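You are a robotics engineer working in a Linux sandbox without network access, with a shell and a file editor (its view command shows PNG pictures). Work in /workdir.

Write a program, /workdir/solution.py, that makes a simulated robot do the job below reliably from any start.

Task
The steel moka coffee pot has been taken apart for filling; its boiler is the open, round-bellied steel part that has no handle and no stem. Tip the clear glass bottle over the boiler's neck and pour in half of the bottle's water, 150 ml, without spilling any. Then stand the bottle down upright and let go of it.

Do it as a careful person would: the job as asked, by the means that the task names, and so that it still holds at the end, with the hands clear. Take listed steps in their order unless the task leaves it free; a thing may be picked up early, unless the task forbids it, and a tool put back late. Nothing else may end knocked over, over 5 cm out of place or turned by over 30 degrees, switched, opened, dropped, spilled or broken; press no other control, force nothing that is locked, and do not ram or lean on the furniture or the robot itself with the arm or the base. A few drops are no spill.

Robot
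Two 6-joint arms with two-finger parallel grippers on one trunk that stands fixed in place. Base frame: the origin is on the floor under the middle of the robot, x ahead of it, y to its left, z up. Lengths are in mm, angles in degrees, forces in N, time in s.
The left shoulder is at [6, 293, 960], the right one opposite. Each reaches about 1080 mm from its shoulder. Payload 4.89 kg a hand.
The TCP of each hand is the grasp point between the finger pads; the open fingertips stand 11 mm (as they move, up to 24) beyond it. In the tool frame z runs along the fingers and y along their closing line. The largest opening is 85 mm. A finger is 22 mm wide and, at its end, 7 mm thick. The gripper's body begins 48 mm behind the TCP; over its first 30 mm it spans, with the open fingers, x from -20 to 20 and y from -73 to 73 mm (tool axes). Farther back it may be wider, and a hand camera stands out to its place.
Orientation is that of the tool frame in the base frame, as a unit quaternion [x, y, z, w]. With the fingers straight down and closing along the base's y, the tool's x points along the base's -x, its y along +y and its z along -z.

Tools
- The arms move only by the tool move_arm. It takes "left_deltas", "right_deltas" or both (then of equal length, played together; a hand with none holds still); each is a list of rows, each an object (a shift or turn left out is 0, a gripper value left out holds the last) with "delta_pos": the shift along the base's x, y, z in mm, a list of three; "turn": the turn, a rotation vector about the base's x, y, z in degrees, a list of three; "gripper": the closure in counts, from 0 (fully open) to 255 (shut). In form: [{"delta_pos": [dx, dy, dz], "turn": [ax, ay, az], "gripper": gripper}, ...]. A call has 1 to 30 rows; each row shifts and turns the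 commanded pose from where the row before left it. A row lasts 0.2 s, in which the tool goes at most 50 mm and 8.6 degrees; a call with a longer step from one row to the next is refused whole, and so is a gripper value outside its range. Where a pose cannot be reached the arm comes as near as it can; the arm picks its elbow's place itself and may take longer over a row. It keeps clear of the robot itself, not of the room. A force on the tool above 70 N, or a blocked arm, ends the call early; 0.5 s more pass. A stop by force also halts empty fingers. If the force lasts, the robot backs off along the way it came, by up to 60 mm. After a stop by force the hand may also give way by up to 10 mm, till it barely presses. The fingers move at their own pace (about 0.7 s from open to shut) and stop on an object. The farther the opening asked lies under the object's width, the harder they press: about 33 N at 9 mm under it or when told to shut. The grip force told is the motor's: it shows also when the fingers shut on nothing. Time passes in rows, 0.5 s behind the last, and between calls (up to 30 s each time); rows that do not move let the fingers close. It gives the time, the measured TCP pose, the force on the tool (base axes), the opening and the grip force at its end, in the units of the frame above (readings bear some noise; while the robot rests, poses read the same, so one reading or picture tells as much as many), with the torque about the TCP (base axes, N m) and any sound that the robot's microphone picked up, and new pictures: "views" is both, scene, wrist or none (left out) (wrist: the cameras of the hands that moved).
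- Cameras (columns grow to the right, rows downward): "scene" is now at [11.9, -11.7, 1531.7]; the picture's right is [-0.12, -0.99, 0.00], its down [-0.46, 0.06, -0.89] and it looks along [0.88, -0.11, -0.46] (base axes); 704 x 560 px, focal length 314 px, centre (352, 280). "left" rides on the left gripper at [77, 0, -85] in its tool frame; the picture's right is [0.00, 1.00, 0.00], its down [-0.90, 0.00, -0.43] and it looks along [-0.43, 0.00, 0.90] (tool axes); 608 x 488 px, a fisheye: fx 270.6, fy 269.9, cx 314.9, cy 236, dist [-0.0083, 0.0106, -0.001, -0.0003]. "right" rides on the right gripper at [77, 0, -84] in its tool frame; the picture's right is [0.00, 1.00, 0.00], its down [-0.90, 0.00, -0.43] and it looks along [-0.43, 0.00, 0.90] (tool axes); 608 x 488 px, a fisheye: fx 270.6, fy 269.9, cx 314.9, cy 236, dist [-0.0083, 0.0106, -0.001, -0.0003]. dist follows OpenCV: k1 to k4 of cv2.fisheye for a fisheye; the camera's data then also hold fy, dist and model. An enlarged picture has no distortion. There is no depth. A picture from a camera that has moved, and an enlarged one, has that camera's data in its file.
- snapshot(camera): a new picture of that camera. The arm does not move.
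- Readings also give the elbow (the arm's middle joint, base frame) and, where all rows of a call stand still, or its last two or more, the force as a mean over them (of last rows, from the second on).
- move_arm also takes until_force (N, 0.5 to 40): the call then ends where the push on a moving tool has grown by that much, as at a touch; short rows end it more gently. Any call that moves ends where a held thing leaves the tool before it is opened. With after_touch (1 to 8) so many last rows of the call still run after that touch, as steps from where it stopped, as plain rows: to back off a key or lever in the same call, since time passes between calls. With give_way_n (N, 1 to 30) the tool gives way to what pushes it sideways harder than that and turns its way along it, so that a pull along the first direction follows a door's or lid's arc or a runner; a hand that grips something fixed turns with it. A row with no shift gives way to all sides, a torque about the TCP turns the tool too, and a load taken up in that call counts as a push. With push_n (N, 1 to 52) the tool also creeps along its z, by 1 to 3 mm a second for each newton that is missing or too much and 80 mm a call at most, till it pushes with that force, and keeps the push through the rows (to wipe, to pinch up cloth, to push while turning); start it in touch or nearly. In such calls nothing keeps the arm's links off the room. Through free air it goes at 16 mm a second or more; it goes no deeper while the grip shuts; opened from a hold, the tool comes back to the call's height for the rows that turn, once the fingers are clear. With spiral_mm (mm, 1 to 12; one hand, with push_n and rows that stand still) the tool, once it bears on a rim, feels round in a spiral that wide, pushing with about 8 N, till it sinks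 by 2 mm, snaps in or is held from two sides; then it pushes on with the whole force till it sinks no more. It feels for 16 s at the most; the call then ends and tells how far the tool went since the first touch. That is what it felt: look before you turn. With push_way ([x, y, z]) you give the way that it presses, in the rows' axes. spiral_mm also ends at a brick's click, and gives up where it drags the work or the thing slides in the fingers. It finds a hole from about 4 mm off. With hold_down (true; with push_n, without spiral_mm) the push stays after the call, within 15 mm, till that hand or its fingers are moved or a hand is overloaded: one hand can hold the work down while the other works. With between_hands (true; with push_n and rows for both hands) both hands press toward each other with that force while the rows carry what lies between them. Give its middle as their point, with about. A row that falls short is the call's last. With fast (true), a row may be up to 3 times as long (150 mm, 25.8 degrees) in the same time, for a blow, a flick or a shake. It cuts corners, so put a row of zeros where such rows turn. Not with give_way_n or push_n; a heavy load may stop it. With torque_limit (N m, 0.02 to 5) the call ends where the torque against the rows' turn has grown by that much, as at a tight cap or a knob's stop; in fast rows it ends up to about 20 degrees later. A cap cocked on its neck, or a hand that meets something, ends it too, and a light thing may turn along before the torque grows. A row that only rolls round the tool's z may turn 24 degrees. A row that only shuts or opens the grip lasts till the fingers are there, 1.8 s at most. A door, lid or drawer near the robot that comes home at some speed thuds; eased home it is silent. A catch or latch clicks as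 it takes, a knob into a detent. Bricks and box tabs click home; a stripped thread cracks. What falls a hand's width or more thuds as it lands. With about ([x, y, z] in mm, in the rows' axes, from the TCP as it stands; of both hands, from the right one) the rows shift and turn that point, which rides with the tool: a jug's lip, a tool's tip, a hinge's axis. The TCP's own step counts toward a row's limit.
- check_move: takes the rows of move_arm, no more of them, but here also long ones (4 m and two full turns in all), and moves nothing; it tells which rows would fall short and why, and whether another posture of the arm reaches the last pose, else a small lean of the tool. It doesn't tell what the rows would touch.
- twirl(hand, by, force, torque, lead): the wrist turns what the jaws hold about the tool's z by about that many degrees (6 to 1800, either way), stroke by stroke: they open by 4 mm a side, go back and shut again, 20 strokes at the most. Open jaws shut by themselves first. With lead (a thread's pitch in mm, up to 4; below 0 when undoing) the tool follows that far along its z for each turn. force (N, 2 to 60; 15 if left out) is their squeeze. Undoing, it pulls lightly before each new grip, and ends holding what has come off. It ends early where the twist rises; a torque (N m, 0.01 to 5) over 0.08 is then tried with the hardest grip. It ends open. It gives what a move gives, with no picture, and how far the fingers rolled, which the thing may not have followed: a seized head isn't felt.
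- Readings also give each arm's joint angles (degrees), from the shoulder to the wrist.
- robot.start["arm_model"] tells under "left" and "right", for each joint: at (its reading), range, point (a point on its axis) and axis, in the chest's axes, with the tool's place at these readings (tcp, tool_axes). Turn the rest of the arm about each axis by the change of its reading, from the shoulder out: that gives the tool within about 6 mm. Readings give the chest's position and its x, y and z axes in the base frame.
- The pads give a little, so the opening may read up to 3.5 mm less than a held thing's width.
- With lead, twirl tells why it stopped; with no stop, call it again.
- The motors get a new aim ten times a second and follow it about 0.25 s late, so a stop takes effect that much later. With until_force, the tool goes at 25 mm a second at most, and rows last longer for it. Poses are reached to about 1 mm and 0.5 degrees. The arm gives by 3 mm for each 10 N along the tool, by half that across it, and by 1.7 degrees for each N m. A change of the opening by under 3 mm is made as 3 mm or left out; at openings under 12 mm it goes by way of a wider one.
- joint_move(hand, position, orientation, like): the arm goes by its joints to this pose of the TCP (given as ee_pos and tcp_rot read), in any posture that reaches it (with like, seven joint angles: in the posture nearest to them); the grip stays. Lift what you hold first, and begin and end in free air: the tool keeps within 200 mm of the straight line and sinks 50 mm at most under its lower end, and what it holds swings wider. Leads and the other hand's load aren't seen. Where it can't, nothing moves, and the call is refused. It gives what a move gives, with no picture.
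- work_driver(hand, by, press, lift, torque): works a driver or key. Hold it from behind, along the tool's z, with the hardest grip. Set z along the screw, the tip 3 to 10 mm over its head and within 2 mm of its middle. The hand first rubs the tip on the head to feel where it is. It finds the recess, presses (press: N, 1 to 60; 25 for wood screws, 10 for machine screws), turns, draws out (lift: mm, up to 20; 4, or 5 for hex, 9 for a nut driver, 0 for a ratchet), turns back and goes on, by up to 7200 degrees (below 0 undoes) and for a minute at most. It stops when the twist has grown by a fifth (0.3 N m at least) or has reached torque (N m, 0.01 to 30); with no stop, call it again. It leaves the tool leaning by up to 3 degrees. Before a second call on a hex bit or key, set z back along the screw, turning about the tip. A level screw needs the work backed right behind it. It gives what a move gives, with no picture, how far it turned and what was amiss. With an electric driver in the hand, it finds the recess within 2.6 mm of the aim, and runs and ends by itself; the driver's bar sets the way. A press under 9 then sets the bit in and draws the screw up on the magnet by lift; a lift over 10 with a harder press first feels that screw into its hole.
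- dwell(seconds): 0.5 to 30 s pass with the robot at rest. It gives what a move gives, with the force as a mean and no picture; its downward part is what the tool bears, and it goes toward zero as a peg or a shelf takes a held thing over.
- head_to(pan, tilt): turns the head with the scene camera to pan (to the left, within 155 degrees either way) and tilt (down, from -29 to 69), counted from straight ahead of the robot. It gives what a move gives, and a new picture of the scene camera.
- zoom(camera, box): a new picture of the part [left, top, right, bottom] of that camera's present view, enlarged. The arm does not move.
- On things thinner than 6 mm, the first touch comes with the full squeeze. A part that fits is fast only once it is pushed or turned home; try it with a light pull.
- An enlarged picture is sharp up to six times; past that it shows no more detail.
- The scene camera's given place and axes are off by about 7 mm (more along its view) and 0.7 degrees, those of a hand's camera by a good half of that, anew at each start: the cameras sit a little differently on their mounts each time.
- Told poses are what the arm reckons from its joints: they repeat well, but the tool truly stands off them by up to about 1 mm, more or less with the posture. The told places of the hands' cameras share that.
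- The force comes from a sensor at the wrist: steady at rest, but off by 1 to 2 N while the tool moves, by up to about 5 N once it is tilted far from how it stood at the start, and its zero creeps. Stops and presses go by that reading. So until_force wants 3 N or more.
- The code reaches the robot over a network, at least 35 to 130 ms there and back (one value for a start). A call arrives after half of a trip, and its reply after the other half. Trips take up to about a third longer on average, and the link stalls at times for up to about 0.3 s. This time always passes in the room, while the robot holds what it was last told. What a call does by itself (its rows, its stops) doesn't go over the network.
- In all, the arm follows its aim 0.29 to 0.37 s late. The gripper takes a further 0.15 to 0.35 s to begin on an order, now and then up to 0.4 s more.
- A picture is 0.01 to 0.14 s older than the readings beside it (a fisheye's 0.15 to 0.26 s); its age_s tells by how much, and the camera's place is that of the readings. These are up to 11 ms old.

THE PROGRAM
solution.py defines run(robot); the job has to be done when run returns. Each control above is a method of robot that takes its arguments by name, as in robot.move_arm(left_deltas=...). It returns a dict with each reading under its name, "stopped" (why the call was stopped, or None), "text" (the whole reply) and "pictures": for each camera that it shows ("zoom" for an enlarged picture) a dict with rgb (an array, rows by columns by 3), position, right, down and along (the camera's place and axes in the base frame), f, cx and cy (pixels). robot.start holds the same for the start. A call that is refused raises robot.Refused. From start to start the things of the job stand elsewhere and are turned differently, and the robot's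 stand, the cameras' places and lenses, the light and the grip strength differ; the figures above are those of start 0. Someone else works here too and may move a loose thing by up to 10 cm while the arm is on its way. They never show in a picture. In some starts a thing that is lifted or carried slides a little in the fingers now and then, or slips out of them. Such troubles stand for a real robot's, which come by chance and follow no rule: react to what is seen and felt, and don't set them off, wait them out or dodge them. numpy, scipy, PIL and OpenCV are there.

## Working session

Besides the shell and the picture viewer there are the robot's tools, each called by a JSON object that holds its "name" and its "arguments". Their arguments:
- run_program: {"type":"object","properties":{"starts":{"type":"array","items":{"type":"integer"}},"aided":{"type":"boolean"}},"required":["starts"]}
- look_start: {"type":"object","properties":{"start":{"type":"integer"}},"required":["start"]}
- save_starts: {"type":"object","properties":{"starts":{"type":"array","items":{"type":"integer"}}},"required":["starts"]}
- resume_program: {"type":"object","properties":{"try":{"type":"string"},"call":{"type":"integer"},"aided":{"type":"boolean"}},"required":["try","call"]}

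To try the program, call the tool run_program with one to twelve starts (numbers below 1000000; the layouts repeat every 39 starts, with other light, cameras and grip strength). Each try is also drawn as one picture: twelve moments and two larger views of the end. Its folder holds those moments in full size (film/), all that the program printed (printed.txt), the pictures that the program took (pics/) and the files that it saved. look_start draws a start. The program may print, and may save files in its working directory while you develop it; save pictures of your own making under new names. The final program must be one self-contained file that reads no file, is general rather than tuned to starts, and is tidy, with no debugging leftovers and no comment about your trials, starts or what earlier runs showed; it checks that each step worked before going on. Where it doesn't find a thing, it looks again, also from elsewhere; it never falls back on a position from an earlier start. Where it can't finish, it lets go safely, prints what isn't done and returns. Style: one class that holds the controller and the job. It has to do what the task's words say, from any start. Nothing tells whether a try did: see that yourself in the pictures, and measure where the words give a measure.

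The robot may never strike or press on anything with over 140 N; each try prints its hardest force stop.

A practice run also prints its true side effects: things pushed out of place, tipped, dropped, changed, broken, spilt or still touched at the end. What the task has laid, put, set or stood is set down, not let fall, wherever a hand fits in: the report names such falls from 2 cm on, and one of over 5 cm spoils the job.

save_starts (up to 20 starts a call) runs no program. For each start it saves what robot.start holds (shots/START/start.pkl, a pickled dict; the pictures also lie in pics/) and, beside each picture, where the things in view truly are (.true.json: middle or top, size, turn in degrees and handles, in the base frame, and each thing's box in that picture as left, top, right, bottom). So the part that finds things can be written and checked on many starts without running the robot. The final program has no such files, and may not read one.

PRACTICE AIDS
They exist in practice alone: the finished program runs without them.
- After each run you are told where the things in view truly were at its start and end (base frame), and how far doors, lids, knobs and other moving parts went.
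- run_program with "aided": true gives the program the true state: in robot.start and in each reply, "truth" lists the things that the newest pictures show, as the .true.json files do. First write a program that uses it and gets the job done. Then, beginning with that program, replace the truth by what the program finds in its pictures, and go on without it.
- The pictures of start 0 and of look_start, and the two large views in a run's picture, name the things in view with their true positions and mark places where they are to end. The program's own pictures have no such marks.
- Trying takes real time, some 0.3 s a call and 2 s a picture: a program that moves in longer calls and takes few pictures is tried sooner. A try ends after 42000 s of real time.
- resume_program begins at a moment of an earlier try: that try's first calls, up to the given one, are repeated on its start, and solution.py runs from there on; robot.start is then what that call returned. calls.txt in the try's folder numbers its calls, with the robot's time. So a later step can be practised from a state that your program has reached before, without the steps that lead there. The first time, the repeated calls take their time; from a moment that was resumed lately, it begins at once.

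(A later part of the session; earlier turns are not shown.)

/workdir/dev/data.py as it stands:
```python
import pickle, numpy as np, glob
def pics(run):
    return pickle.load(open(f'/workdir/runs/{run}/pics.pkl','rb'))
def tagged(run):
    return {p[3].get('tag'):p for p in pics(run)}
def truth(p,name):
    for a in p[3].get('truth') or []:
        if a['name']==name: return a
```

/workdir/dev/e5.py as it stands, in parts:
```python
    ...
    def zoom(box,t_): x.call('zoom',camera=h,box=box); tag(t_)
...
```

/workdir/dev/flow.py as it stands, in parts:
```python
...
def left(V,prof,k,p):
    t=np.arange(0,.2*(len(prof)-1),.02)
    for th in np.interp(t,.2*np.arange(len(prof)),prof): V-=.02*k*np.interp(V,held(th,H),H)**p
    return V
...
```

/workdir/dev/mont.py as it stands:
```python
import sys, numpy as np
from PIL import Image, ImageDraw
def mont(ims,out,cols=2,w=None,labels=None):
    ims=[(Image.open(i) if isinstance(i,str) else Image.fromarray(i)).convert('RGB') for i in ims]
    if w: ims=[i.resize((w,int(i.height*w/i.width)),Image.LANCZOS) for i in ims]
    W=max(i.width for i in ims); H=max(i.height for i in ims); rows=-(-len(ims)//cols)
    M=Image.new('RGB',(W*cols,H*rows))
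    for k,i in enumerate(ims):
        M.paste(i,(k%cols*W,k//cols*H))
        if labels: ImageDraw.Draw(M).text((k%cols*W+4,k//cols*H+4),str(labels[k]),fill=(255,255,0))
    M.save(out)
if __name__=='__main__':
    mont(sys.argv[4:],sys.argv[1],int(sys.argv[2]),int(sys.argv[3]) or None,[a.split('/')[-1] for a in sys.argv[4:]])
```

Create /workdir/dev/main.py:
```python
"""Pours 150 ml of water from the glass bottle into the moka pot's boiler.

The left hand does the job, held level with its camera on top, so that the tool's x points
up, its y to the right and its z ahead. Things are found by fitting their outlines to the
edges in that camera's pictures. Lengths are in mm, angles in degrees, volumes in ml.
"""

import itertools

import cv2
import numpy as np
from scipy.spatial.transform import Rotation

UP = np.array([0.0, 0.0, 1.0])

# The job
DOSE = 150.0
DOSE_TOLERANCE = 15.0
ROUNDS = 8

# The things; a thing's place is the middle of its foot
BOTTLE_HEIGHT = 162.0
BOTTLE_PROFILE = ([0.0, 118.0, BOTTLE_HEIGHT], [40.1, 40.1, 30.0])  # heights, outer radii
BOTTLE_WALL = 2.7
BOTTLE_FLOOR = 4.5
BORE = BOTTLE_PROFILE[1][0] - BOTTLE_WALL
LIP = np.array([0.0, -29.0, 0.0])  # from the middle of the mouth, in tool axes
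BOILER_HEIGHT = 88.0
BOILER_NECK = (40.0, 43.5)  # inner and outer radius
KEY_OFFSETS = (0, 40, 80, 140, 180, 220, 260)  # the hob's keys, from the left one
WORKTOP = np.array([850.0, 0.0, 894.0])  # middle of the area that is searched
WORKTOP_SPAN = (240.0, 480.0, 0.0)

# The hand
ARM_FOOT = np.array([60.0, 420.0])  # the upright axis that the arm swings about
LEVEL_POSTURE = [14, -8, 0, 110, 10, -85, 0]
FINGER_TOP = (9.5, (44.0, 49.5), (-26.1, 7.9))  # x, y span and z span of an open finger's bright face
GRIP_HEIGHT = 73.0
GRIP_MOUTH = np.array([BOTTLE_HEIGHT - GRIP_HEIGHT, 0.0, 2.0])  # the mouth in the tool frame
CARRY_HEIGHT = 40.0
KEY_CLEARANCE = 58.0  # from the bottle's axis to the row of keys
HAND_CLEARANCE = 138.0  # from the hand's axis to the boiler's axis
LOOKOUTS = (([540, 80, 1150], -18, 22), ([550, 50, 1100], -32, 14), ([520, 200, 1170], -8, 24))
STAND_OFFS = ((220, 70), (150, 35), (75, 0))  # how far behind and above the grip the hand stops to look
WIDE_BOX, NEAR_BOX, GRIP_BOX = [110, 90, 520, 330], [160, 70, 470, 390], [150, 25, 480, 450]

# The pour. A slow stream clings to the glass and runs back under the shoulder, so the bottle
# is tipped briskly, and its lip is kept beyond the neck's middle while the stream is weak.
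ROW_TIME = 0.2
STROKE = np.array([32, 24, 16, 8, 0, 0, 0, 0, 0, 8, 16, 24, 32])  # each row's tilt short of the steepest
LIP_TILTS = [48, 56, 64, 72, 80, 88, 95]
LIP_BEYOND = [-6, 4, 12, 12, 8, 0, -3]  # past the neck's middle
LIP_ABOVE = [66, 61, 53, 42, 30, 19, 13]  # over the rim
OUTFLOW = 0.667  # ml/s for each square mm of the water's head over the lip


# Geometry

def level_hand(yaw, pitch=0.0):
    """The tool's orientation with the camera on top, headed to yaw and dipped by pitch."""
    ahead = Rotation.from_matrix([[0, 0, 1], [0, -1, 0], [1, 0, 0]])
    return Rotation.from_euler("ZY", [yaw, pitch], degrees=True) * ahead


def bearing(place):
    """The yaw at which the arm points straight at a place."""
    x, y = place[:2] - ARM_FOOT
    return np.degrees(np.arctan2(y, x))


def project(view, points):
    """Pixel positions of points in a pinhole or fisheye view."""
    x, y, z = np.moveaxis((points - view["position"]) @ view["axes"].T, -1, 0)
    if view.get("model") == "fisheye":
        radius = np.hypot(x, y) + 1e-9
        angle = np.arctan2(radius, z)
        scale = angle * np.polyval([*view["dist"][::-1], 1.0], angle ** 2) / radius
    else:
        scale = 1.0 / np.maximum(z, 1.0)
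    return np.stack([view["cx"] + view["f"] * scale * x,
                     view["cy"] + view.get("fy", view["f"]) * scale * y], -1)


def facing(view, feet, axes):
    """For round things: foot, axis, the directions to the camera and to the right, and the camera's range and height."""
    feet = np.atleast_2d(feet)[:, None]
    axes = np.atleast_2d(axes)[:, None]
    sight = view["position"] - feet
    height = (sight * axes).sum(-1, keepdims=True)
    front = sight - height * axes
    distance = np.linalg.norm(front, axis=-1, keepdims=True) + 1e-9
    front = front / distance
    return feet, axes, front, np.cross(axes, front), distance, height


def arc(frame, height, radius, first, last, count):
    """Points and tangents of an arc round the axis; 0 degrees faces the camera, 90 is its right."""
    feet, axes, front, right = frame[:4]
    angle = np.radians(np.linspace(first, last, count))[:, None]
    cos, sin = np.cos(angle), np.sin(angle)
    return feet + height * axes + radius * (cos * front + sin * right), cos * right - sin * front


def flank(frame, side, low, high, count):
    """Points and tangents of the bottle's left (-1) or right (1) outline between two heights."""
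    feet, axes, front, right, distance, eye = frame
    height = np.linspace(low, high, count)[:, None]
    radius = np.interp(height, *BOTTLE_PROFILE)
    slope = (radius[-1] - radius[0]) / (high - low)
    cos = np.clip((radius - slope * (height - eye)) / distance, -1.0, 1.0)
    outward = cos * front + side * np.sqrt(1.0 - cos ** 2) * right
    return feet + height * axes + radius * outward, side * (axes + slope * outward)


# Vision

def sample(image, pixels):
    """The image's values at rows of pixel positions; zero outside it."""
    return cv2.remap(image, pixels.astype(np.float32), None, cv2.INTER_LINEAR)


def brightness(view):
    return np.log(view["rgb"].astype(np.float32) + 25.0)


def edge_meter(view, blur):
    """A function that gives each colour's rise in brightness across curves, from their right to their left."""
    image = cv2.GaussianBlur(brightness(view), (0, 0), blur)
    by_column = cv2.Sobel(image, -1, 1, 0, scale=0.31 * blur)
    by_row = cv2.Sobel(image, -1, 0, 1, scale=0.31 * blur)

    def across(curve):
        points, tangents = curve
        pixels = project(view, points)
        way = project(view, points + 0.5 * tangents) - pixels
        way /= np.linalg.norm(way, axis=-1, keepdims=True) + 1e-9
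        return sample(by_column, pixels) * way[..., 1:] - sample(by_row, pixels) * way[..., :1]

    return across


def support(rises, soft, sign=0, run=6):
    """How well curves lie on an edge, at most 1. With a sign, that side has to be the brighter."""
    rises = rises.reshape(len(rises), -1, run, 3).mean(2)
    step = sign * rises.mean(-1) if sign else np.sqrt((rises ** 2).mean(-1))
    return (step / (np.abs(step) + soft)).mean(-1)


def lattice(middle, span, step):
    """All points within span of the middle, step apart."""
    counts = np.round(np.divide(span, step)).astype(int)
    return middle + step * np.array(list(itertools.product(*(range(-n, n + 1) for n in counts))))


def fit(view, score, middle, span, step, blur):
    """The best values and their mark: a coarse search, then a climb from each of its best hits."""
    step = np.array(step, float)
    guesses = lattice(middle, span, step)
    meters = [edge_meter(view, b) for b in (blur, 0.6 * blur + 0.2, 0.9)]
    marks = np.concatenate([score(view, meters[0], part)
                            for part in np.array_split(guesses, len(guesses) // 2000 + 1)])
    around = lattice(0.0, step, step)
    hits = []
    for _ in range(5):
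        values = guesses[marks.argmax()]
        marks[(np.abs(guesses - values) <= 2.5 * step).all(1)] = -np.inf
        for meter, share in zip(meters + meters[-1:], (0.7, 0.4, 0.2, 0.1)):
            for _ in range(5):
                trials = values + share * around
                results = score(view, meter, trials)
                values = trials[results.argmax()]
        hits.append((values, results.max()))
    return max(hits, key=lambda hit: hit[1])


def fingers_score(view, across, shifts):
    """Marks shifts of the camera by the bright top faces of the open fingers (tool frame)."""
    x, (inner, outer), (rear, tip) = FINGER_TOP
    marks = []
    for side in (-1, 1):
        corners = np.array([[x, side * y, z] for y, z in
                            ((inner, rear), (outer, rear), (outer, tip), (inner, tip))])
        # The first and last edges border on the dark finger, the others on any background.
        for edge, (sign, count) in enumerate(((side, 6), (0, 12), (0, 6), (side, 12))):
            start, way = corners[edge], corners[(edge + 1) % 4] - corners[edge]
            points = start + np.linspace(0.15, 0.85, count)[:, None] * way - shifts[:, None]
            marks.append(count * support(across((points, way / np.linalg.norm(way))), 0.3, sign))
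    return sum(marks) / 72


def standing_score(view, across, feet):
    """Marks places for the upright bottle by its flanks, shoulders, mouth and the water's bright foot."""
    frame = facing(view, feet, UP)
    marks = [support(across(flank(frame, side, low, high, count)), 0.15)
             for side in (-1, 1) for low, high, count in ((10, 62, 24), (64, 116, 24), (120, 160, 24))]
    marks.append(support(across(arc(frame, BOTTLE_HEIGHT, 29.5, -80, 80, 24)), 0.15))
    marks += 2 * [support(across(arc(frame, 3.2, 34.8, -60, 60, 24)), 0.15, sign=1)]
    return np.sqrt(np.maximum(marks, 0.0)).mean(0) ** 2


def held_score(view, across, grips):
    """Marks grips, each the mouth's x and z in the tool frame and the bottle's lean about its y."""
    x, z, lean = grips.T
    axes = np.stack([np.cos(np.radians(lean)), 0 * x, np.sin(np.radians(lean))], -1)
    frame = facing(view, np.stack([x, 0 * x, z], -1) - BOTTLE_HEIGHT * axes, axes)
    marks = [support(across(flank(frame, side, low, high, 24)), 0.1)
             for side in (-1, 1) for low, high in ((84, 117), (120, 160))]
    marks += 2 * [support(across(arc(frame, BOTTLE_HEIGHT, 29.8, -70, 70, 48)), 0.1)]
    marks.append(support(across(arc(frame, BOTTLE_HEIGHT, 28.5, 100, 260, 24)), 0.1, run=4))
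    return np.mean(marks, 0)


def neck_score(view, across, feet):
    """Marks places for the boiler by its bright rim round a dark opening."""
    frame = facing(view, feet, UP)
    inner, outer = BOILER_NECK
    return np.mean([support(across(arc(frame, BOILER_HEIGHT, radius, first, first + 170, 24)), 0.3, sign, run=3)
                    for radius, first, sign in ((inner, -85, -1), (inner, 95, -1), (outer, 95, 1))], 0)


def boiler_score(view, across, feet):
    """Marks places for the boiler by its neck and by the shine of its belly, which a ring on the hob lacks."""
    frame = facing(view, feet, UP)
    grey = brightness(view).mean(-1)
    belly = sample(grey, project(view, arc(frame, 76.0, 47.0, -60, 60, 12)[0])).mean(-1)
    opening = sample(grey, project(view, arc(frame, BOILER_HEIGHT, 26.0, 0, 330, 12)[0])).mean(-1)
    return 0.75 * neck_score(view, across, feet) + 0.25 * np.tanh(belly - opening)


def water_in(view, foot):
    """The water in the standing bottle, or None. Its surface is greener than the glass and darker than its side."""
    levels = np.arange(10.0, 112.0, 0.25)
    frame = facing(view, foot + levels[:, None] * UP, UP)
    across = edge_meter(view, 1.0)
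    near = -across(arc(frame, 0.0, BORE, -70, 70, 48)).mean((1, 2))
    far = across(arc(frame, 0.0, BORE, 75, 285, 72)).mean(1) @ [-1, 1, 0]
    clarity = far + 0.1 * near
    if clarity.max() < 0.016:
        return None
    return np.pi * BORE ** 2 * (levels[clarity.argmax()] - BOTTLE_FLOOR) / 1000


def key_row(view, height):
    """The x of the hob's row of keys, or None. The keys show as bright dots in a plan of the worktop."""
    xs = WORKTOP[0] + np.arange(-WORKTOP_SPAN[0], WORKTOP_SPAN[0], 2.0)
    ys = WORKTOP[1] + np.arange(-WORKTOP_SPAN[1], WORKTOP_SPAN[1], 2.0)
    x, y = np.meshgrid(xs, ys, indexing="ij")
    plan = sample(brightness(view).mean(-1), project(view, np.stack([x, y, 0 * x + height], -1)))
    plan = cv2.GaussianBlur(plan, (0, 0), 1.5)
    circle = cv2.circle(np.zeros((15, 15), np.uint8), (7, 7), 7, 1)
    dots = np.tanh(np.maximum(plan - cv2.dilate(plan, circle), 0.0) / 0.15)
    marks = np.mean([np.roll(dots, offset // 2, 1) for offset in KEY_OFFSETS], 0).max(1)
    return xs[marks.argmax()] if marks.max() > 0.45 else None


# Water

def water_left(water, tilts):
    """What stays in the bottle when it runs through these tilts, one a row. The lip acts as a weir."""
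    heights = np.arange(BOTTLE_FLOOR, BOTTLE_HEIGHT)
    radii = np.interp(heights, *BOTTLE_PROFILE) - BOTTLE_WALL
    heads = np.arange(50.0)
    tick = ROW_TIME / 10
    for tilt in np.radians(np.interp(np.arange(0, len(tilts) - 1, 0.1), range(len(tilts)), tilts)):
        depths = ((BOTTLE_HEIGHT - heights) * np.cos(tilt) + heads[:, None]) / np.sin(tilt)
        cos = np.clip((radii[-1] - depths) / radii, -1.0, 1.0)
        volumes = (radii ** 2 * (np.arccos(cos) - cos * np.sqrt(1.0 - cos ** 2))).sum(1) / 1000
        water -= tick * OUTFLOW * np.interp(water, volumes, heads) ** 2
    return water


def stroke_for(water, rest):
    """The tilts of a stroke that pours the water down to the rest."""
    steepest = np.arange(98.0, 72.0, -2.0)
    return np.interp(rest, [water_left(water, tilt - STROKE) for tilt in steepest], steepest) - STROKE


class Pourer:
    """The controller of the left arm, and the job."""

    def __init__(self, robot):
        self.robot = robot
        self.readings = robot.start
        self.camera_shift, self.camera_mark = np.zeros(3), 0.0
        self.bottle = self.boiler = self.keys_x = None
        self.mouth = GRIP_MOUTH
        self.holding = False
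        self.first_water = self.water = None

    # Moving

    def call(self, control, **arguments):
        """Runs a control that moves or waits; False if it was stopped."""
        self.readings = getattr(self.robot, control)(**arguments)
        return not self.readings["stopped"]

    def pose(self):
        return np.array(self.readings["left_ee_pos"]), Rotation.from_quat(self.readings["left_tcp_rot"])

    def follow(self, poses, **options):
        """Moves through the poses, one a row; False if stopped."""
        poses = [self.pose(), *poses]
        rows = [{"delta_pos": (end - start).tolist(), "turn": (after * before.inv()).as_rotvec(degrees=True).tolist()}
                for (start, before), (end, after) in zip(poses, poses[1:])]
        return all(self.call("move_arm", left_deltas=rows[i:i + 30], **options) for i in range(0, len(rows), 30))

    def go(self, position, rotation, step=15.0, turn=4.5, **options):
        """Moves straight to a pose, by at most step and turn a row; False if stopped or fallen short."""
        start, before = self.pose()
        way, swing = position - start, (rotation * before.inv()).as_rotvec()
        rows = int(max(np.linalg.norm(way) / step, np.degrees(np.linalg.norm(swing)) / turn)) + 1
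        shares = np.arange(1, rows + 1) / rows
        if not self.follow([(start + s * way, Rotation.from_rotvec(s * swing) * before) for s in shares], **options):
            return False
        end, after = self.pose()
        return np.linalg.norm(end - position) < 5.0 and np.degrees((after * rotation.inv()).magnitude()) < 2.5

    def go_back(self, back, up):
        position, rotation = self.pose()
        return self.go(position - rotation.apply([0, 0, back]) + up * UP, rotation)

    def set_fingers(self, closure):
        self.call("move_arm", left_deltas=[{"gripper": closure}])

    def grips(self):
        """Whether the fingers stand as far apart as some part of the bottle is wide."""
        return 55.0 < self.readings["left_grip_width"] < 83.0

    # Seeing

    def look(self, box=None):
        """A picture of the hand's camera, enlarged if a box is given, with its camera in the tool frame."""
        reply = self.robot.zoom(camera="left", box=box) if box else self.robot.snapshot(camera="left")
        picture = reply["pictures"]["zoom" if box else "left"]
        position, rotation = self.pose()
        axes = rotation.inv().apply(np.array([picture["right"], picture["down"], picture["along"]]))
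        place = rotation.inv().apply(np.array(picture["position"]) - position)
        return {**picture, "position": place, "axes": axes}

    def from_tool(self, view):
        """The view with its camera's true place on the hand."""
        return {**view, "position": view["position"] + self.camera_shift}

    def from_base(self, view):
        """The view with its camera's true place in the base frame."""
        position, rotation = self.pose()
        return {**view, "position": position + rotation.apply(view["position"] + self.camera_shift),
                "axes": rotation.apply(view["axes"])}

    def look_past_fingers(self, box):
        """A view in the base frame. The open fingers in it tell how the camera sits on its mount."""
        view = self.look(box)
        shift, mark = fit(view, fingers_score, np.zeros(3), (12, 9, 15), (1.5, 1.5, 1.5), 2.5)
        if mark > max(self.camera_mark - 0.05, 0.4):
            self.camera_shift, self.camera_mark = shift, mark
        return self.from_base(view)

    def sight_bottle(self, view, middle, span, step):
        """Looks for the standing bottle, which has to show its water as well."""
        foot, mark = fit(view, standing_score, middle, span, (step, step, 4.0), 1.8)
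        water = water_in(view, foot)
        if mark < 0.55 or water is None:
            return False
        self.bottle, self.water = foot, water
        return True

    def sight_boiler(self, view, score, middle, span, step):
        foot, mark = fit(view, score, middle, span, (step, step, 3.0), 1.8)
        if mark < 0.42:
            return False
        self.boiler = foot
        return True

    def sight_grip(self):
        """Measures where the bottle lies in the hand; True if that is still about where it was taken."""
        (x, z, lean), mark = fit(self.from_tool(self.look(GRIP_BOX)), held_score,
                                 np.array([60.0, 2.0, 0.0]), (42, 20, 12), (1.5, 2.0, 4.0), 2.5)
        if mark < 0.38:
            return False
        self.mouth = np.array([x, 0.0, z])
        return abs(x - GRIP_MOUTH[0]) < 9.0 and abs(z - GRIP_MOUTH[2]) < 11.0 and abs(lean) < 6.0

    # Planning

    def boiler_gap(self, place, yaw):
        """How far a level hand at this place and yaw passes from the boiler's axis."""
        _, right, ahead = level_hand(yaw).inv().apply(self.boiler - place)
        return np.hypot(right, max(ahead, 0.0))

    def heading(self, place):
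        """The hand's orientation for taking or leaving the bottle at a place, swung clear of the boiler."""
        yaws = bearing(place) + np.arange(2.0, 27.0, 4.0)
        return level_hand(max(yaws, key=lambda yaw: min(self.boiler_gap(place, yaw), HAND_CLEARANCE)))

    def resting_place(self):
        """The place nearest to where the bottle stood that is clear of the keys and the boiler."""
        place = np.array([max(self.bottle[0], self.keys_x + KEY_CLEARANCE), *self.bottle[1:]])
        while self.boiler_gap(place, bearing(place) + 2.0) < HAND_CLEARANCE:
            place[1] -= 5.0
        return place

    def carrying(self, place, rotation, height=CARRY_HEIGHT):
        """The pose that holds the upright bottle so high over a place."""
        return place + (height + BOTTLE_HEIGHT) * UP - rotation.apply(self.mouth), rotation

    def beside_boiler(self):
        """The pose from which the tipping starts: the boiler is ahead on the left, in plain view."""
        rotation = level_hand(bearing(self.boiler) - 8.0)
        return self.carrying(self.boiler + rotation.apply([0.0, 140.0, -50.0]), rotation)

    def over_neck(self, tilt):
        """The pose that holds the bottle tipped to the left by tilt, with its lip over the boiler's neck."""
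        upright = self.beside_boiler()[1]
        rotation = upright * Rotation.from_euler("z", -tilt, degrees=True)
        # A bottle that has slid down brings the lower finger nearer to the rim.
        finger_room = max(GRIP_MOUTH[0] - self.mouth[0], 0.0) * np.interp(tilt, [64, 80], [1.0, 0.0])
        above = BOILER_HEIGHT + np.interp(tilt, LIP_TILTS, LIP_ABOVE) + finger_room
        lip = self.boiler + upright.apply([above, -np.interp(tilt, LIP_TILTS, LIP_BEYOND), 0.0])
        return lip - rotation.apply(self.mouth + LIP), rotation

    # The steps

    def level_the_hand(self):
        for position in ([520, 130, 1150], [500, 220, 1190], [460, 300, 1220]):
            try:
                if self.call("joint_move", hand="left", position=position, like=LEVEL_POSTURE,
                             orientation=level_hand(-15, 15).as_quat().tolist()):
                    return
            except self.robot.Refused:
                continue
        raise RuntimeError("the hand could not be turned level")

    def survey(self):
        """Finds the bottle, the boiler and the hob's keys, from one lookout after another."""
        bottle = boiler = False
        for position, yaw, pitch in LOOKOUTS:
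            self.go(np.array(position), level_hand(yaw, pitch), step=35.0, turn=7.0)
            view = self.look_past_fingers(WIDE_BOX)
            bottle = bottle or self.sight_bottle(view, WORKTOP, WORKTOP_SPAN, 6.0)
            boiler = boiler or self.sight_boiler(view, boiler_score, WORKTOP, WORKTOP_SPAN, 6.0)
            self.keys_x = self.keys_x or key_row(view, WORKTOP[2] + 4.0)
            if bottle and boiler and self.keys_x:
                return
        raise RuntimeError("no " + ("upright bottle" if not bottle else "boiler" if not boiler else "hob") + " was found")

    def close_in(self, back, up):
        """Goes to a stand-off from the bottle and looks, till the bottle is seen where the hand aims."""
        for _ in range(4):
            aim, rotation = self.bottle, self.heading(self.bottle)
            if not self.go(aim + rotation.apply([GRIP_HEIGHT + up, 0.0, -back]), rotation, step=25.0):
                return False
            if not self.sight_bottle(self.look_past_fingers(NEAR_BOX), aim, (120.0, 120.0, 4.0), 3.0):
                return False
            if np.linalg.norm(self.bottle - aim) < 0.07 * back:
                return True
        return False

    def pick_up(self):
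        """Takes the bottle round its body and lifts it; False, with an empty hand, if it wasn't there."""
        if not all(self.close_in(back, up) for back, up in STAND_OFFS):
            return False
        self.first_water = self.first_water or self.water
        self.mouth, rotation = GRIP_MOUTH, self.pose()[1]
        grip, _ = self.carrying(self.bottle, rotation, 0.0)
        lined_up = self.go(grip - rotation.apply([0.0, 0.0, 60.0]), rotation)
        if lined_up and self.go(grip, rotation, step=10.0) and self.sight_grip():
            self.set_fingers(255)
            self.holding = self.grips()
        if not self.holding:
            self.let_go()
            return False
        self.go(*self.carrying(self.bottle, rotation), step=8.0)
        return True

    def aim(self, pose, score, span):
        """Goes to a pose by the boiler and checks grip and boiler, till both are as the pose took them to be."""
        for _ in range(3):
            if not (self.go(*pose()) and self.grips()):
                return False
            if not (self.sight_grip() and self.sight_boiler(self.from_base(self.look()), score, self.boiler, span, 3.0)):
                return False
            if np.linalg.norm(pose()[0] - self.pose()[0]) < 12.0:
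                return True
        return False

    def pour(self):
        """Carries the bottle to the boiler and pours what is missing, unless grip or aim is in doubt."""
        tilts = stroke_for(self.water, self.first_water - DOSE)
        if (self.grips() and self.sight_grip()
                and self.aim(self.beside_boiler, boiler_score, (120.0, 120.0, 3.0))
                and self.aim(lambda: self.over_neck(tilts[0]), neck_score, (15.0, 15.0, 3.0))
                and self.go(*self.over_neck(tilts[0]))):
            if not self.follow([self.over_neck(tilt) for tilt in tilts[1:]]):
                self.go(*self.over_neck(tilts[0]), turn=8.0)

    def put_down(self):
        """Rights the bottle, stands it down clear of the keys, and lets go once the hob bears it."""
        if self.grips():
            self.sight_grip()
            if self.pose()[1].apply([1, 0, 0])[2] < 0.98:
                self.go(*self.beside_boiler())
                self.sight_grip()
        if self.grips():
            position, rotation = self.pose()
            self.go(np.array([*position[:2], self.carrying(self.bottle, rotation)[0][2]]), rotation)
            place = self.resting_place()
            rotation = self.heading(place)
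            self.go(*self.carrying(place, rotation))
            self.sight_grip()
            for _ in range(4):
                self.go(*self.carrying(place, rotation, -8.0), step=3.0, until_force=3.5)
                if self.pose()[0][2] < self.carrying(place, rotation, 8.0)[0][2]:
                    break
            self.bottle = place
        self.let_go()

    def let_go(self):
        self.set_fingers(0)
        self.holding = False
        self.go_back(STAND_OFFS[-1][0] - GRIP_MOUTH[2], 0.0)

    def poured(self):
        return self.first_water - self.water if self.first_water else 0.0

    def do_job(self):
        self.level_the_hand()
        self.survey()
        for _ in range(ROUNDS):
            if self.pick_up():
                self.pour()
                self.put_down()
                if self.close_in(*STAND_OFFS[-1]) and self.poured() > DOSE - DOSE_TOLERANCE:
                    return
            self.go_back(60.0, 70.0)
            self.survey()
            if self.poured() > DOSE - DOSE_TOLERANCE:
                return
        raise RuntimeError("the bottle could not be held over the boiler")

    def run(self):
        try:
            self.do_job()
        except (RuntimeError, self.robot.Refused) as trouble:
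            print(f"Not done: {trouble}. {self.poured():.0f} of {DOSE:.0f} ml have left the bottle.")
            if self.holding:
                self.put_down()
        else:
            verdict = "Done" if self.poured() < DOSE + DOSE_TOLERANCE else "Not done, too much"
            print(f"{verdict}: poured {self.poured():.0f} of {self.first_water:.0f} ml; the bottle stands upright.")
        self.go_back(60.0, 70.0)


def run(robot):
    Pourer(robot).run()
```

```text
New file created successfully at /workdir/dev/main.py
```

```bash
cd /workdir/dev && cat > off.py <<'EOF'
import sys,time,importlib
from data import *
import main as M
from main import *
np.set_printoptions(precision=1,suppress=True,linewidth=220)
class Fake:
    start={}
    def zoom(s,**k): return {'pictures':{'zoom':s.pic}}
    def snapshot(s,**k): return {'pictures':{'left':s.pic}}
log=[]
_fit=M.fit
def fit_(*a):
    t=time.time(); r=_fit(*a); log.append((r[0],r[1],time.time()-t)); return r
M.fit=fit_
def last(ref=0): return '%s %.2f %.1fs'%(log[-1][0]-ref,log[-1][1],log[-1][2])
for k in map(int,sys.argv[1:]):
    Tg=tagged('007_start%d'%k); f=Fake(); P=Pourer(f)
    def at(t): f.pic=Tg[t][2]; P.readings=Tg[t][3]; return (np.array(truth(Tg[t],'soda flask')['centre'])-[0,0,81])
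    m=np.array(truth(Tg['look'],'moka pot')['centre'])-[0,0,44]
    b=at('survey_z'); v=P.look_past_fingers(1); o=[k,'cal',last()]
    o+=['| B',P.sight_bottle(v,WORKTOP,WORKTOP_SPAN,6.),last(b),round(P.water or 0)]
    o+=['| M',P.sight_boiler(v,boiler_score,WORKTOP,WORKTOP_SPAN,6.),last(m),'keys',key_row(v,898)]; print(*o); o=['  ']
    for t in('near150_z','near75_z','end_z'):
        b=at(t); v=P.look_past_fingers(1); o+=['|',last(),P.sight_bottle(v,b+[31,-22,0],(120.,120.,4.),3.),last(b),round(P.water)]
    print(*o); o=['  ']
    for t in('open','shut_z','look_z','tilt_z','after_z'):
        at(t); o+=['|',P.sight_grip(),last()]
    print(*o); o=['  ']
    at('look'); o+=['|',P.sight_boiler(P.from_base(P.look()),boiler_score,m+[20,31,0],(120.,120.,3.),3.),last(m)]
    at('tilt'); o+=['|',P.sight_boiler(P.from_base(P.look()),neck_score,P.boiler,(15.,15.,3.),3.),last(m)]
    o+=['neg',P.sight_boiler(P.from_base(P.look()),neck_score,m+[40,40,0],(15.,15.,3.),3.),last(m)]
    at('near75_z'); o+=['negheld',P.sight_grip(),last()]
    b=at('survey_z'); v=P.from_base(P.look(1)); o+=['caddy',P.sight_bottle(v,b+[50,-280,0],(100,100,0),6.),last(b),water_in(v,log[-1][0])]
    print(*o)
print(stroke_for(300,150),stroke_for(175,150),stroke_for(360,210))
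EOF
time python off.py 3 7 8 10 12 13 14
```

```text
3 cal [ 6.3  0.8 -8.7] 0.55 0.2s | B True [-3.8  3.   0.8] 0.75 0.5s 304 | M True [ 2.2  0.2 -6.2] 0.58 1.0s keys 740.0
   | [ 6.6  0.9 -8.2] 0.50 0.1s True [-0.2  1.7 -1.2] 0.67 0.7s 303 | [ 6.3  1.2 -8.5] 0.54 0.1s True [ 0.4  0.8 -2. ] 0.68 0.7s 303 | [ 6.3  1.2 -8.4] 0.54 0.1s True [ 0.1  0.8 -1.6] 0.67 0.7s 141
   | True [88.2  4.6  0. ] 0.51 0.4s | True [89.5 -2.4 -4.4] 0.51 0.4s | True [87.1  1.8  0.8] 0.55 0.3s | True [87.5  2.4  0.8] 0.47 0.3s | True [86.8  2.4  0.8] 0.53 0.3s
   | True [ 1.4  1.  -3.6] 0.64 0.9s | True [-1.  -0.5 -2.7] 0.57 0.1s neg False [40.3 21.7 -3. ] 0.07 0.1s negheld False [ 90.3  14.4 -11.6] 0.33 0.3s caddy True [  28.4 -286.6   -9.6] 0.56 0.2s 129.63285713399014
7 cal [1.4 1.  2.9] 0.47 0.1s | B True [-2.  5.  6.] 0.70 0.5s 311 | M True [10.4  2.6 -4.4] 0.51 1.0s keys 746.0
   | [1.5 1.  3. ] 0.50 0.1s True [-0.2  1.1  2. ] 0.62 0.7s 302 | [1.5 1.2 2.7] 0.48 0.1s True [0.4 1.1 0.8] 0.61 0.7s 302 | [1.4 1.  3.3] 0.49 0.1s True [0.7 2.3 0.4] 0.60 0.7s 145
   | True [89.   3.6  0.4] 0.47 0.4s | True [89.   3.2  0.8] 0.49 0.3s | True [88.8  2.8  0.4] 0.48 0.3s | True [89.4  2.8  0.4] 0.46 0.3s | True [89.   2.6  0.4] 0.50 0.3s
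   | True [ 2.3  3.1 -1.5] 0.56 0.9s | True [-0.4 -0.2 -0.9] 0.51 0.1s neg False [31.  33.1 -2.4] 0.04 0.1s negheld False [86.2 22.  -4.8] 0.29 0.4s caddy False [  32.6 -285.4   -2. ] 0.53 0.2s None
8 cal [-1.8  1.6  3.6] 0.51 0.1s | B True [ 1.6 -1.8  3.6] 0.72 0.5s 301 | M True [11.6 -2.4 -5. ] 0.60 0.9s keys 746.0
   | [-1.4  1.8  4.2] 0.48 0.1s True [ 0.4 -0.4  1.2] 0.62 0.7s 302 | [-1.8  1.6  4.2] 0.48 0.1s True [ 1.  -0.1 -0.4] 0.59 0.7s 301 | [-1.8  1.6  4.2] 0.48 0.1s True [ 0.7 -0.1  0. ] 0.59 0.7s 153
   | True [88.5  9.2  3.2] 0.46 0.4s | True [87.3  6.   2.4] 0.46 0.3s | True [88.8  8.   0.4] 0.46 0.3s | False [86.7 14.   8. ] 0.42 0.3s | True [88.5  7.8  0.4] 0.46 0.3s
   | True [ 1.1  0.4 -2.1] 0.61 0.9s | True [-1.  -0.2 -2.7] 0.52 0.1s neg False [29.8 33.1 -3. ] 0.06 0.1s negheld False [ 36.7  20.4 -14.8] 0.34 0.3s caddy True [  40.4 -292.    -1.2] 0.55 0.2s 137.32294187922685
10 cal [ 2.5 -1.4 -1.2] 0.51 0.1s | B True [-3.2  2.   0.4] 0.72 0.5s 304 | M True [ 5.6 -2.6 -6.5] 0.55 0.9s keys 740.0
   | [ 3.4 -1.4 -1.2] 0.52 0.1s True [-0.5  0.2 -0.8] 0.66 0.7s 304 | [ 3.4 -1.4 -1.4] 0.49 0.1s True [ 0.4 -0.1 -1.2] 0.68 0.7s 303 | [ 2.7 -1.5 -1.6] 0.53 0.1s True [-0.5  0.2  0. ] 0.68 0.7s 153
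   | False [ 17.4 -18.    3.2] 0.46 0.4s | False [19.6 -0.2 -2. ] 0.42 0.3s | True [89.1  2.   0. ] 0.46 0.3s | True [89.1  2.4  0.4] 0.52 0.3s | True [81.9 -0.8 -1.6] 0.59 0.3s
   | True [ 0.5  1.3 -0.9] 0.61 1.0s | True [-0.7 -0.5 -0.6] 0.57 0.1s neg False [36.7 45.1 -0.6] 0.07 0.1s negheld False [70.2 18.2  4.4] 0.32 0.4s caddy False [  63.2 -269.2   -2.8] 0.53 0.2s None
12 cal [ 2.6  0.7 -3. ] 0.53 0.1s | B True [-8.  -3.8 -0.4] 0.73 0.5s 305 | M True [  0.4 -10.   -7.7] 0.58 0.9s keys 734.0
   | [ 2.5  1.  -2.9] 0.54 0.1s True [-3.8 -5.8 -1.6] 0.67 0.7s 301 | [ 2.4  1.2 -3.1] 0.55 0.1s True [-3.2 -3.7 -3.2] 0.70 0.7s 304 | [ 2.4  1.  -2.7] 0.54 0.1s True [-3.5 -3.7 -2.4] 0.67 0.7s 163
   | False [ 21.8 -19.   -0.4] 0.40 0.4s | False [24.6 -2.6 -7.2] 0.44 0.4s | False [53.6 10.4  1.6] 0.56 0.4s | False [52.6 12.4  2.4] 0.61 0.3s | False [52.8 12.8  2.8] 0.55 0.3s
   | True [ 0.5 -4.1 -3.9] 0.65 0.9s | True [-2.8 -5.  -2.4] 0.55 0.1s neg False [49.  52.   5.7] 0.07 0.1s negheld False [ 38.4  -0.4 -10.4] 0.39 0.4s caddy False [  54.8 -275.2   -2.4] 0.53 0.2s 155.99886197480168
13 cal [-1.6 -0.7  3.5] 0.53 0.1s | B True [ 2.   1.  -0.4] 0.74 0.5s 307 | M True [-0.4  1.8  0.1] 0.61 1.0s keys 796.0
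   | [-1.1 -0.9  3.8] 0.52 0.1s True [ 1.3  0.2 -1.2] 0.68 0.7s 302 | [-1.6 -0.6  3. ] 0.53 0.1s True [ 0.7  0.2 -0.4] 0.67 0.7s 301 | [-1.8 -1.2  3.3] 0.53 0.1s True [ 0.1  1.1 -0.8] 0.69 0.7s 157
   | False [18.3 -6.8 -8. ] 0.43 0.4s | False [19.4 -2.  -3.6] 0.43 0.3s | False [ 16.6 -16.2   3.2] 0.42 0.3s | True [88.   4.4  1.2] 0.50 0.4s | True [87.   3.6  0.8] 0.49 0.3s
   | True [ 0.2  2.5 -2.4] 0.66 0.9s | True [-1.  -0.2 -1.5] 0.61 0.1s neg False [42.7 52.3  2.4] 0.11 0.1s negheld False [77.1 27.  12. ] 0.34 0.3s caddy True [  72.8 -259.6   -8. ] 0.57 0.2s 131.83002420405776
14 cal [-3.  -3.6  7.2] 0.49 0.1s | B True [-0.8  2.   5.6] 0.73 0.5s 308 | M True [13.4 -5.  -3.8] 0.56 1.0s keys 746.0
   | [-2.7 -3.8  7.4] 0.49 0.1s True [ 0.7 -0.1  1.6] 0.67 0.7s 303 | [-2.4 -3.9  6.9] 0.48 0.1s True [0.7 0.5 0.8] 0.64 0.7s 303 | [-2.3 -3.5  6.4] 0.47 0.1s True [0.4 0.8 1.2] 0.64 0.7s 153
   | False [ 16.5 -11.2 -10.8] 0.41 0.4s | False [19.   1.8 -0.4] 0.43 0.3s | True [90.3  1.2 -0.8] 0.47 0.3s | True [90.5  1.6 -0.4] 0.49 0.3s | False [ 46. -13. -14.] 0.41 0.3s
   | True [2.6 1.6 0. ] 0.61 0.9s | True [-1.6  1.   0.9] 0.50 0.1s neg False [34.3 53.2 -3. ] 0.15 0.1s negheld False [67.5 19.8  4.8] 0.32 0.3s caddy False [  56.6 -285.4   -0.8] 0.53 0.2s None
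[56.5 64.5 72.5 80.5 88.5 88.5 88.5 88.5 88.5 80.5 72.5 64.5 56.5] [53.7 61.7 69.7 77.7 85.7 85.7 85.7 85.7 85.7 77.7 69.7 61.7 53.7] [52.8 60.8 68.8 76.8 84.8 84.8 84.8 84.8 84.8 76.8 68.8 60.8 52.8]
real	0m53.857s
user	0m52.925s
sys	0m0.614s
```

```bash
cd /workdir/dev && python - <<'EOF'
import re
s=open('main.py').read()
s=s.replace('''def flank(frame, side, low, high, count):
    """Points and tangents of the bottle's left (-1) or right (1) outline between two heights."""
    feet, axes, front, right, distance, eye = frame
    height = np.linspace(low, high, count)[:, None]
    radius = np.interp(height, *BOTTLE_PROFILE)
''','''def flank(frame, side, low, high, inset=0.0):
    """Points and tangents of the bottle's left (-1) or right (1) outline between two heights."""
    feet, axes, front, right, distance, eye = frame
    height = np.linspace(low, high, 24)[:, None]
    radius = np.interp(height, *BOTTLE_PROFILE) - inset
''')
s=s.replace('''    marks = [support(across(flank(frame, side, low, high, count)), 0.15)
             for side in (-1, 1) for low, high, count in ((10, 62, 24), (64, 116, 24), (120, 160, 24))]
''','''    marks = [support(across(flank(frame, side, low, high)), 0.15)
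             for side in (-1, 1) for low, high in ((10, 62), (64, 116), (120, 160))]
''')
a=s.index('def held_score'); b=s.index('def neck_score')
s=s[:a]+'''def held_score(view, across, grips):
    """Marks grips, each the mouth's place in the tool frame and the bottle's lean about the closing line."""
    lean = np.radians(grips[:, 3])
    axes = np.stack([np.cos(lean), 0 * lean, np.sin(lean)], -1)
    frame = facing(view, grips[:, :3] - BOTTLE_HEIGHT * axes, axes)
    marks = [support(across(flank(frame, side, low, high, inset)), 0.08)
             for side in (-1, 1) for low, high in ((84, 117), (120, 160)) for inset in (0.0, BOTTLE_WALL)]
    marks += 3 * [support(across(arc(frame, BOTTLE_HEIGHT, 29.8, -70, 70, 48)), 0.08)]
    marks += 2 * [support(across(arc(frame, BOTTLE_HEIGHT, 28.5, 100, 260, 24)), 0.08, run=4)]
    return np.sqrt(marks).mean(0) ** 2


'''+s[b:]
s=s.replace('''        (x, z, lean), mark = fit(self.from_tool(self.look(GRIP_BOX)), held_score,
                                 np.array([60.0, 2.0, 0.0]), (42, 20, 12), (1.5, 2.0, 4.0), 2.5)
''','''        (x, _, z, lean), mark = fit(self.from_tool(self.look(GRIP_BOX)), held_score,
                                    np.array([70.0, 0.0, 2.0, 0.0]), (27, 0.8, 16, 9), (1.5, 0.8, 2.0, 3.0), 2.0)
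''')
open('main.py','w').write(s)
EOF
cat > off2.py <<'EOF'
import sys; sys.argv=sys.argv[:1]
from off import *
for k in range(3,15):
    Tg=tagged('007_start%d'%k); f=Fake(); P=Pourer(f)
    def at(t): f.pic=Tg[t][2]; P.readings=Tg[t][3]
    at('near75_z'); P.look_past_fingers(1); o=[k]
    for t in('open','shut_z','look_z','tilt_z','after_z','near75_z'):
        at(t); o+=['|',int(P.sight_grip()),last()[:-5]]
    print(*o)
EOF
time python off2.py
```

```text
[56.5 64.5 72.5 80.5 88.5 88.5 88.5 88.5 88.5 80.5 72.5 64.5 56.5] [53.7 61.7 69.7 77.7 85.7 85.7 85.7 85.7 85.7 77.7 69.7 61.7 53.7] [52.8 60.8 68.8 76.8 84.8 84.8 84.8 84.8 84.8 76.8 68.8 60.8 52.8]
3 | 1 [88.  -1.   1.2 -0.3] 0.52 | 1 [87.4  1.4 -1.8 -0.3] 0.53 | 1 [89.   0.4 -4.4 -4.5] 0.50 | 1 [87.4 -0.6  2.6  0.9] 0.51 | 1 [88.8  0.6 -4.2 -4.8] 0.49 | 0 [85.   0.7  2.6 -0.9] 0.35
4 | 1 [87.4 -1.1  0.4  0. ] 0.47 | 1 [87.7 -0.2  4.6  0.6] 0.48 | 1 [88.1  0.5  6.4  1.8] 0.51 | 1 [87.9 -0.4  6.4  2.1] 0.49 | 1 [87.6 -0.1  6.4  1.5] 0.51 | 0 [81.4  0.  15.8  1.5] 0.35
5 | 1 [88.6  0.3  2.  -0.3] 0.50 | 1 [89.1  0.3  2.8 -0.3] 0.49 | 1 [88.9  1.   3.6 -0.3] 0.49 | 1 [89.1  0.1  3.6  0.3] 0.53 | 1 [89.   0.8  2.8  0. ] 0.51 | 0 [83.2  0.9 12.  -2.7] 0.35
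6 | 1 [88.  -0.9  2.   0. ] 0.49 | 1 [88.   0.4  2.8  0.3] 0.49 | 1 [88.   0.   3.4  0.6] 0.51 | 1 [87.8 -0.4  3.   0.9] 0.51 | 1 [88.   0.2  3.2  0.6] 0.51 | 0 [84.1 -0.3  7.8 -5.1] 0.33
7 | 1 [89.2 -0.6  1.4 -0.6] 0.47 | 1 [89.3  0.2  2.6  0.3] 0.47 | 0 [ 47.8  -0.5 -16.8 -12. ] 0.42 | 1 [89.5  0.   2.   0.3] 0.45 | 1 [89.2 -0.2  1.4 -0.3] 0.46 | 0 [86.5  2.2 17.4 -5.1] 0.33
8 | 1 [87.9  0.5 -0.6 -0.9] 0.47 | 1 [87.2  1.  -1.6 -1.5] 0.45 | 1 [87.8 -1.1  2.  -0.9] 0.46 | 1 [87.9 -1.7  2.6 -0.6] 0.48 | 1 [87.5 -0.8  2.6 -0.6] 0.48 | 0 [85.3  1.3 27.4 -8.7] 0.36
9 | 1 [88.6  0.2  2.  -0.6] 0.49 | 1 [89.3 -0.3  2.6 -0.6] 0.47 | 1 [89.4 -0.2  2.6 -0.6] 0.49 | 1 [89.2 -0.6  3.6  0. ] 0.50 | 1 [89.3  0.1  3.  -0.6] 0.52 | 0 [84.2  0.2  7.  -4.8] 0.32
10 | 1 [88.6 -0.3  1.8 -0.3] 0.47 | 1 [89.6  0.2  2.6  0. ] 0.46 | 1 [89.9  0.9  3.8  0.3] 0.47 | 1 [90.   0.2  2.8  0.3] 0.48 | 1 [82.8  0.2 -0.4 -1.8] 0.56 | 0 [85.8 -0.4 19.  -3.6] 0.34
11 | 1 [88.2  0.2  2.2 -0.3] 0.51 | 1 [87.8  1.2  6.2  0.9] 0.44 | 1 [87.7 -0.2  2.8  0. ] 0.48 | 1 [87.2 -0.8  3.2  0.6] 0.50 | 1 [86.8  0.9 -2.6 -0.6] 0.47 | 0 [86.  -1.  19.  -4.2] 0.40
12 | 0 [90.5 -0.7  8.2 -7.2] 0.43 | 1 [86.8  0.3  6.   0. ] 0.53 | 0 [53.5  0.2 10.4  1.8] 0.54 | 0 [52.8  0.1 11.8  2.4] 0.60 | 0 [53.2  0.6 11.6  2.1] 0.57 | 0 [84.4 -0.6 23.4 -3. ] 0.37
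13 | 1 [88.5  0.6  3.8  0.6] 0.47 | 1 [88.3  0.2  3.4  0.6] 0.48 | 1 [88.3 -0.2  4.   1.2] 0.52 | 1 [88.3  0.2  3.2  0.6] 0.51 | 1 [87.1  0.3  2.8  0.6] 0.51 | 0 [68.5 -0.3 10.8  3.6] 0.36
14 | 1 [90.4 -1.1  4.8  0.3] 0.43 | 1 [89.6 -0.2  1.8 -0.6] 0.45 | 1 [90.2 -0.5  3.8  0.6] 0.47 | 1 [90.2 -0.6  2.  -0.3] 0.49 | 1 [90.1  0.5  2.8  0.3] 0.47 | 0 [68.   0.5 14.2  3.6] 0.31
real	1m7.188s
user	1m6.536s
sys	0m0.609s
```

```bash
cd /workdir/dev && cat > off3.py <<'EOF'
import sys; sys.argv=sys.argv[:1]
from off import *
from mont import mont
ims=[]
for k,t,g in((3,'look_z',[87.4,0,2,0.8]),(7,'look_z',[88.9,0,2,0]),(8,'shut_z',[88,-.7,2.6,0]),(14,'open',[90,-.7,2,0]),(11,'after_z',[87.6,-.3,2.7,0]),(12,'look_z',[53.5,0,10.4,1.8])):
    Tg=tagged('007_start%d'%k); f=Fake(); P=Pourer(f)
    def at(t): f.pic=Tg[t][2]; P.readings=Tg[t][3]
    at('near75_z'); P.look_past_fingers(1); at(t); v=P.from_tool(P.look(1 if t!='open' else None))
    l=np.radians(g[3]); ax=np.array([np.cos(l),0,np.sin(l)]); fr=facing(v,np.array(g[:3])-162*ax,ax); parts=[]
    for side in(-1,1):
        cols=[]
        for inset in np.arange(-6,12,.125)[::-side]:
            cols.append(np.concatenate([np.concatenate([flank(fr,side,a,a+5.75,inset)[0][0] for a in np.arange(64,118,6.)]),np.concatenate([flank(fr,side,a,a+5.25,inset)[0][0] for a in np.arange(118,162,5.5)])])[::-1])
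        im=cv2.remap(v['rgb'],project(v,np.stack(cols,1)).astype(np.float32),None,cv2.INTER_CUBIC); im=np.clip(im*1.6,0,255).astype(np.uint8)
        for i in(48,48+22): im[:8,i if side<0 else 143-i]=[255,0,0]
        parts.append(im)
    ims.append(np.concatenate(parts+[parts[0][:,:10]*0],1))
mont(ims,'/tmp/v/a.png',6)
EOF
python off3.py >/dev/null
```

```text
(no output)
```

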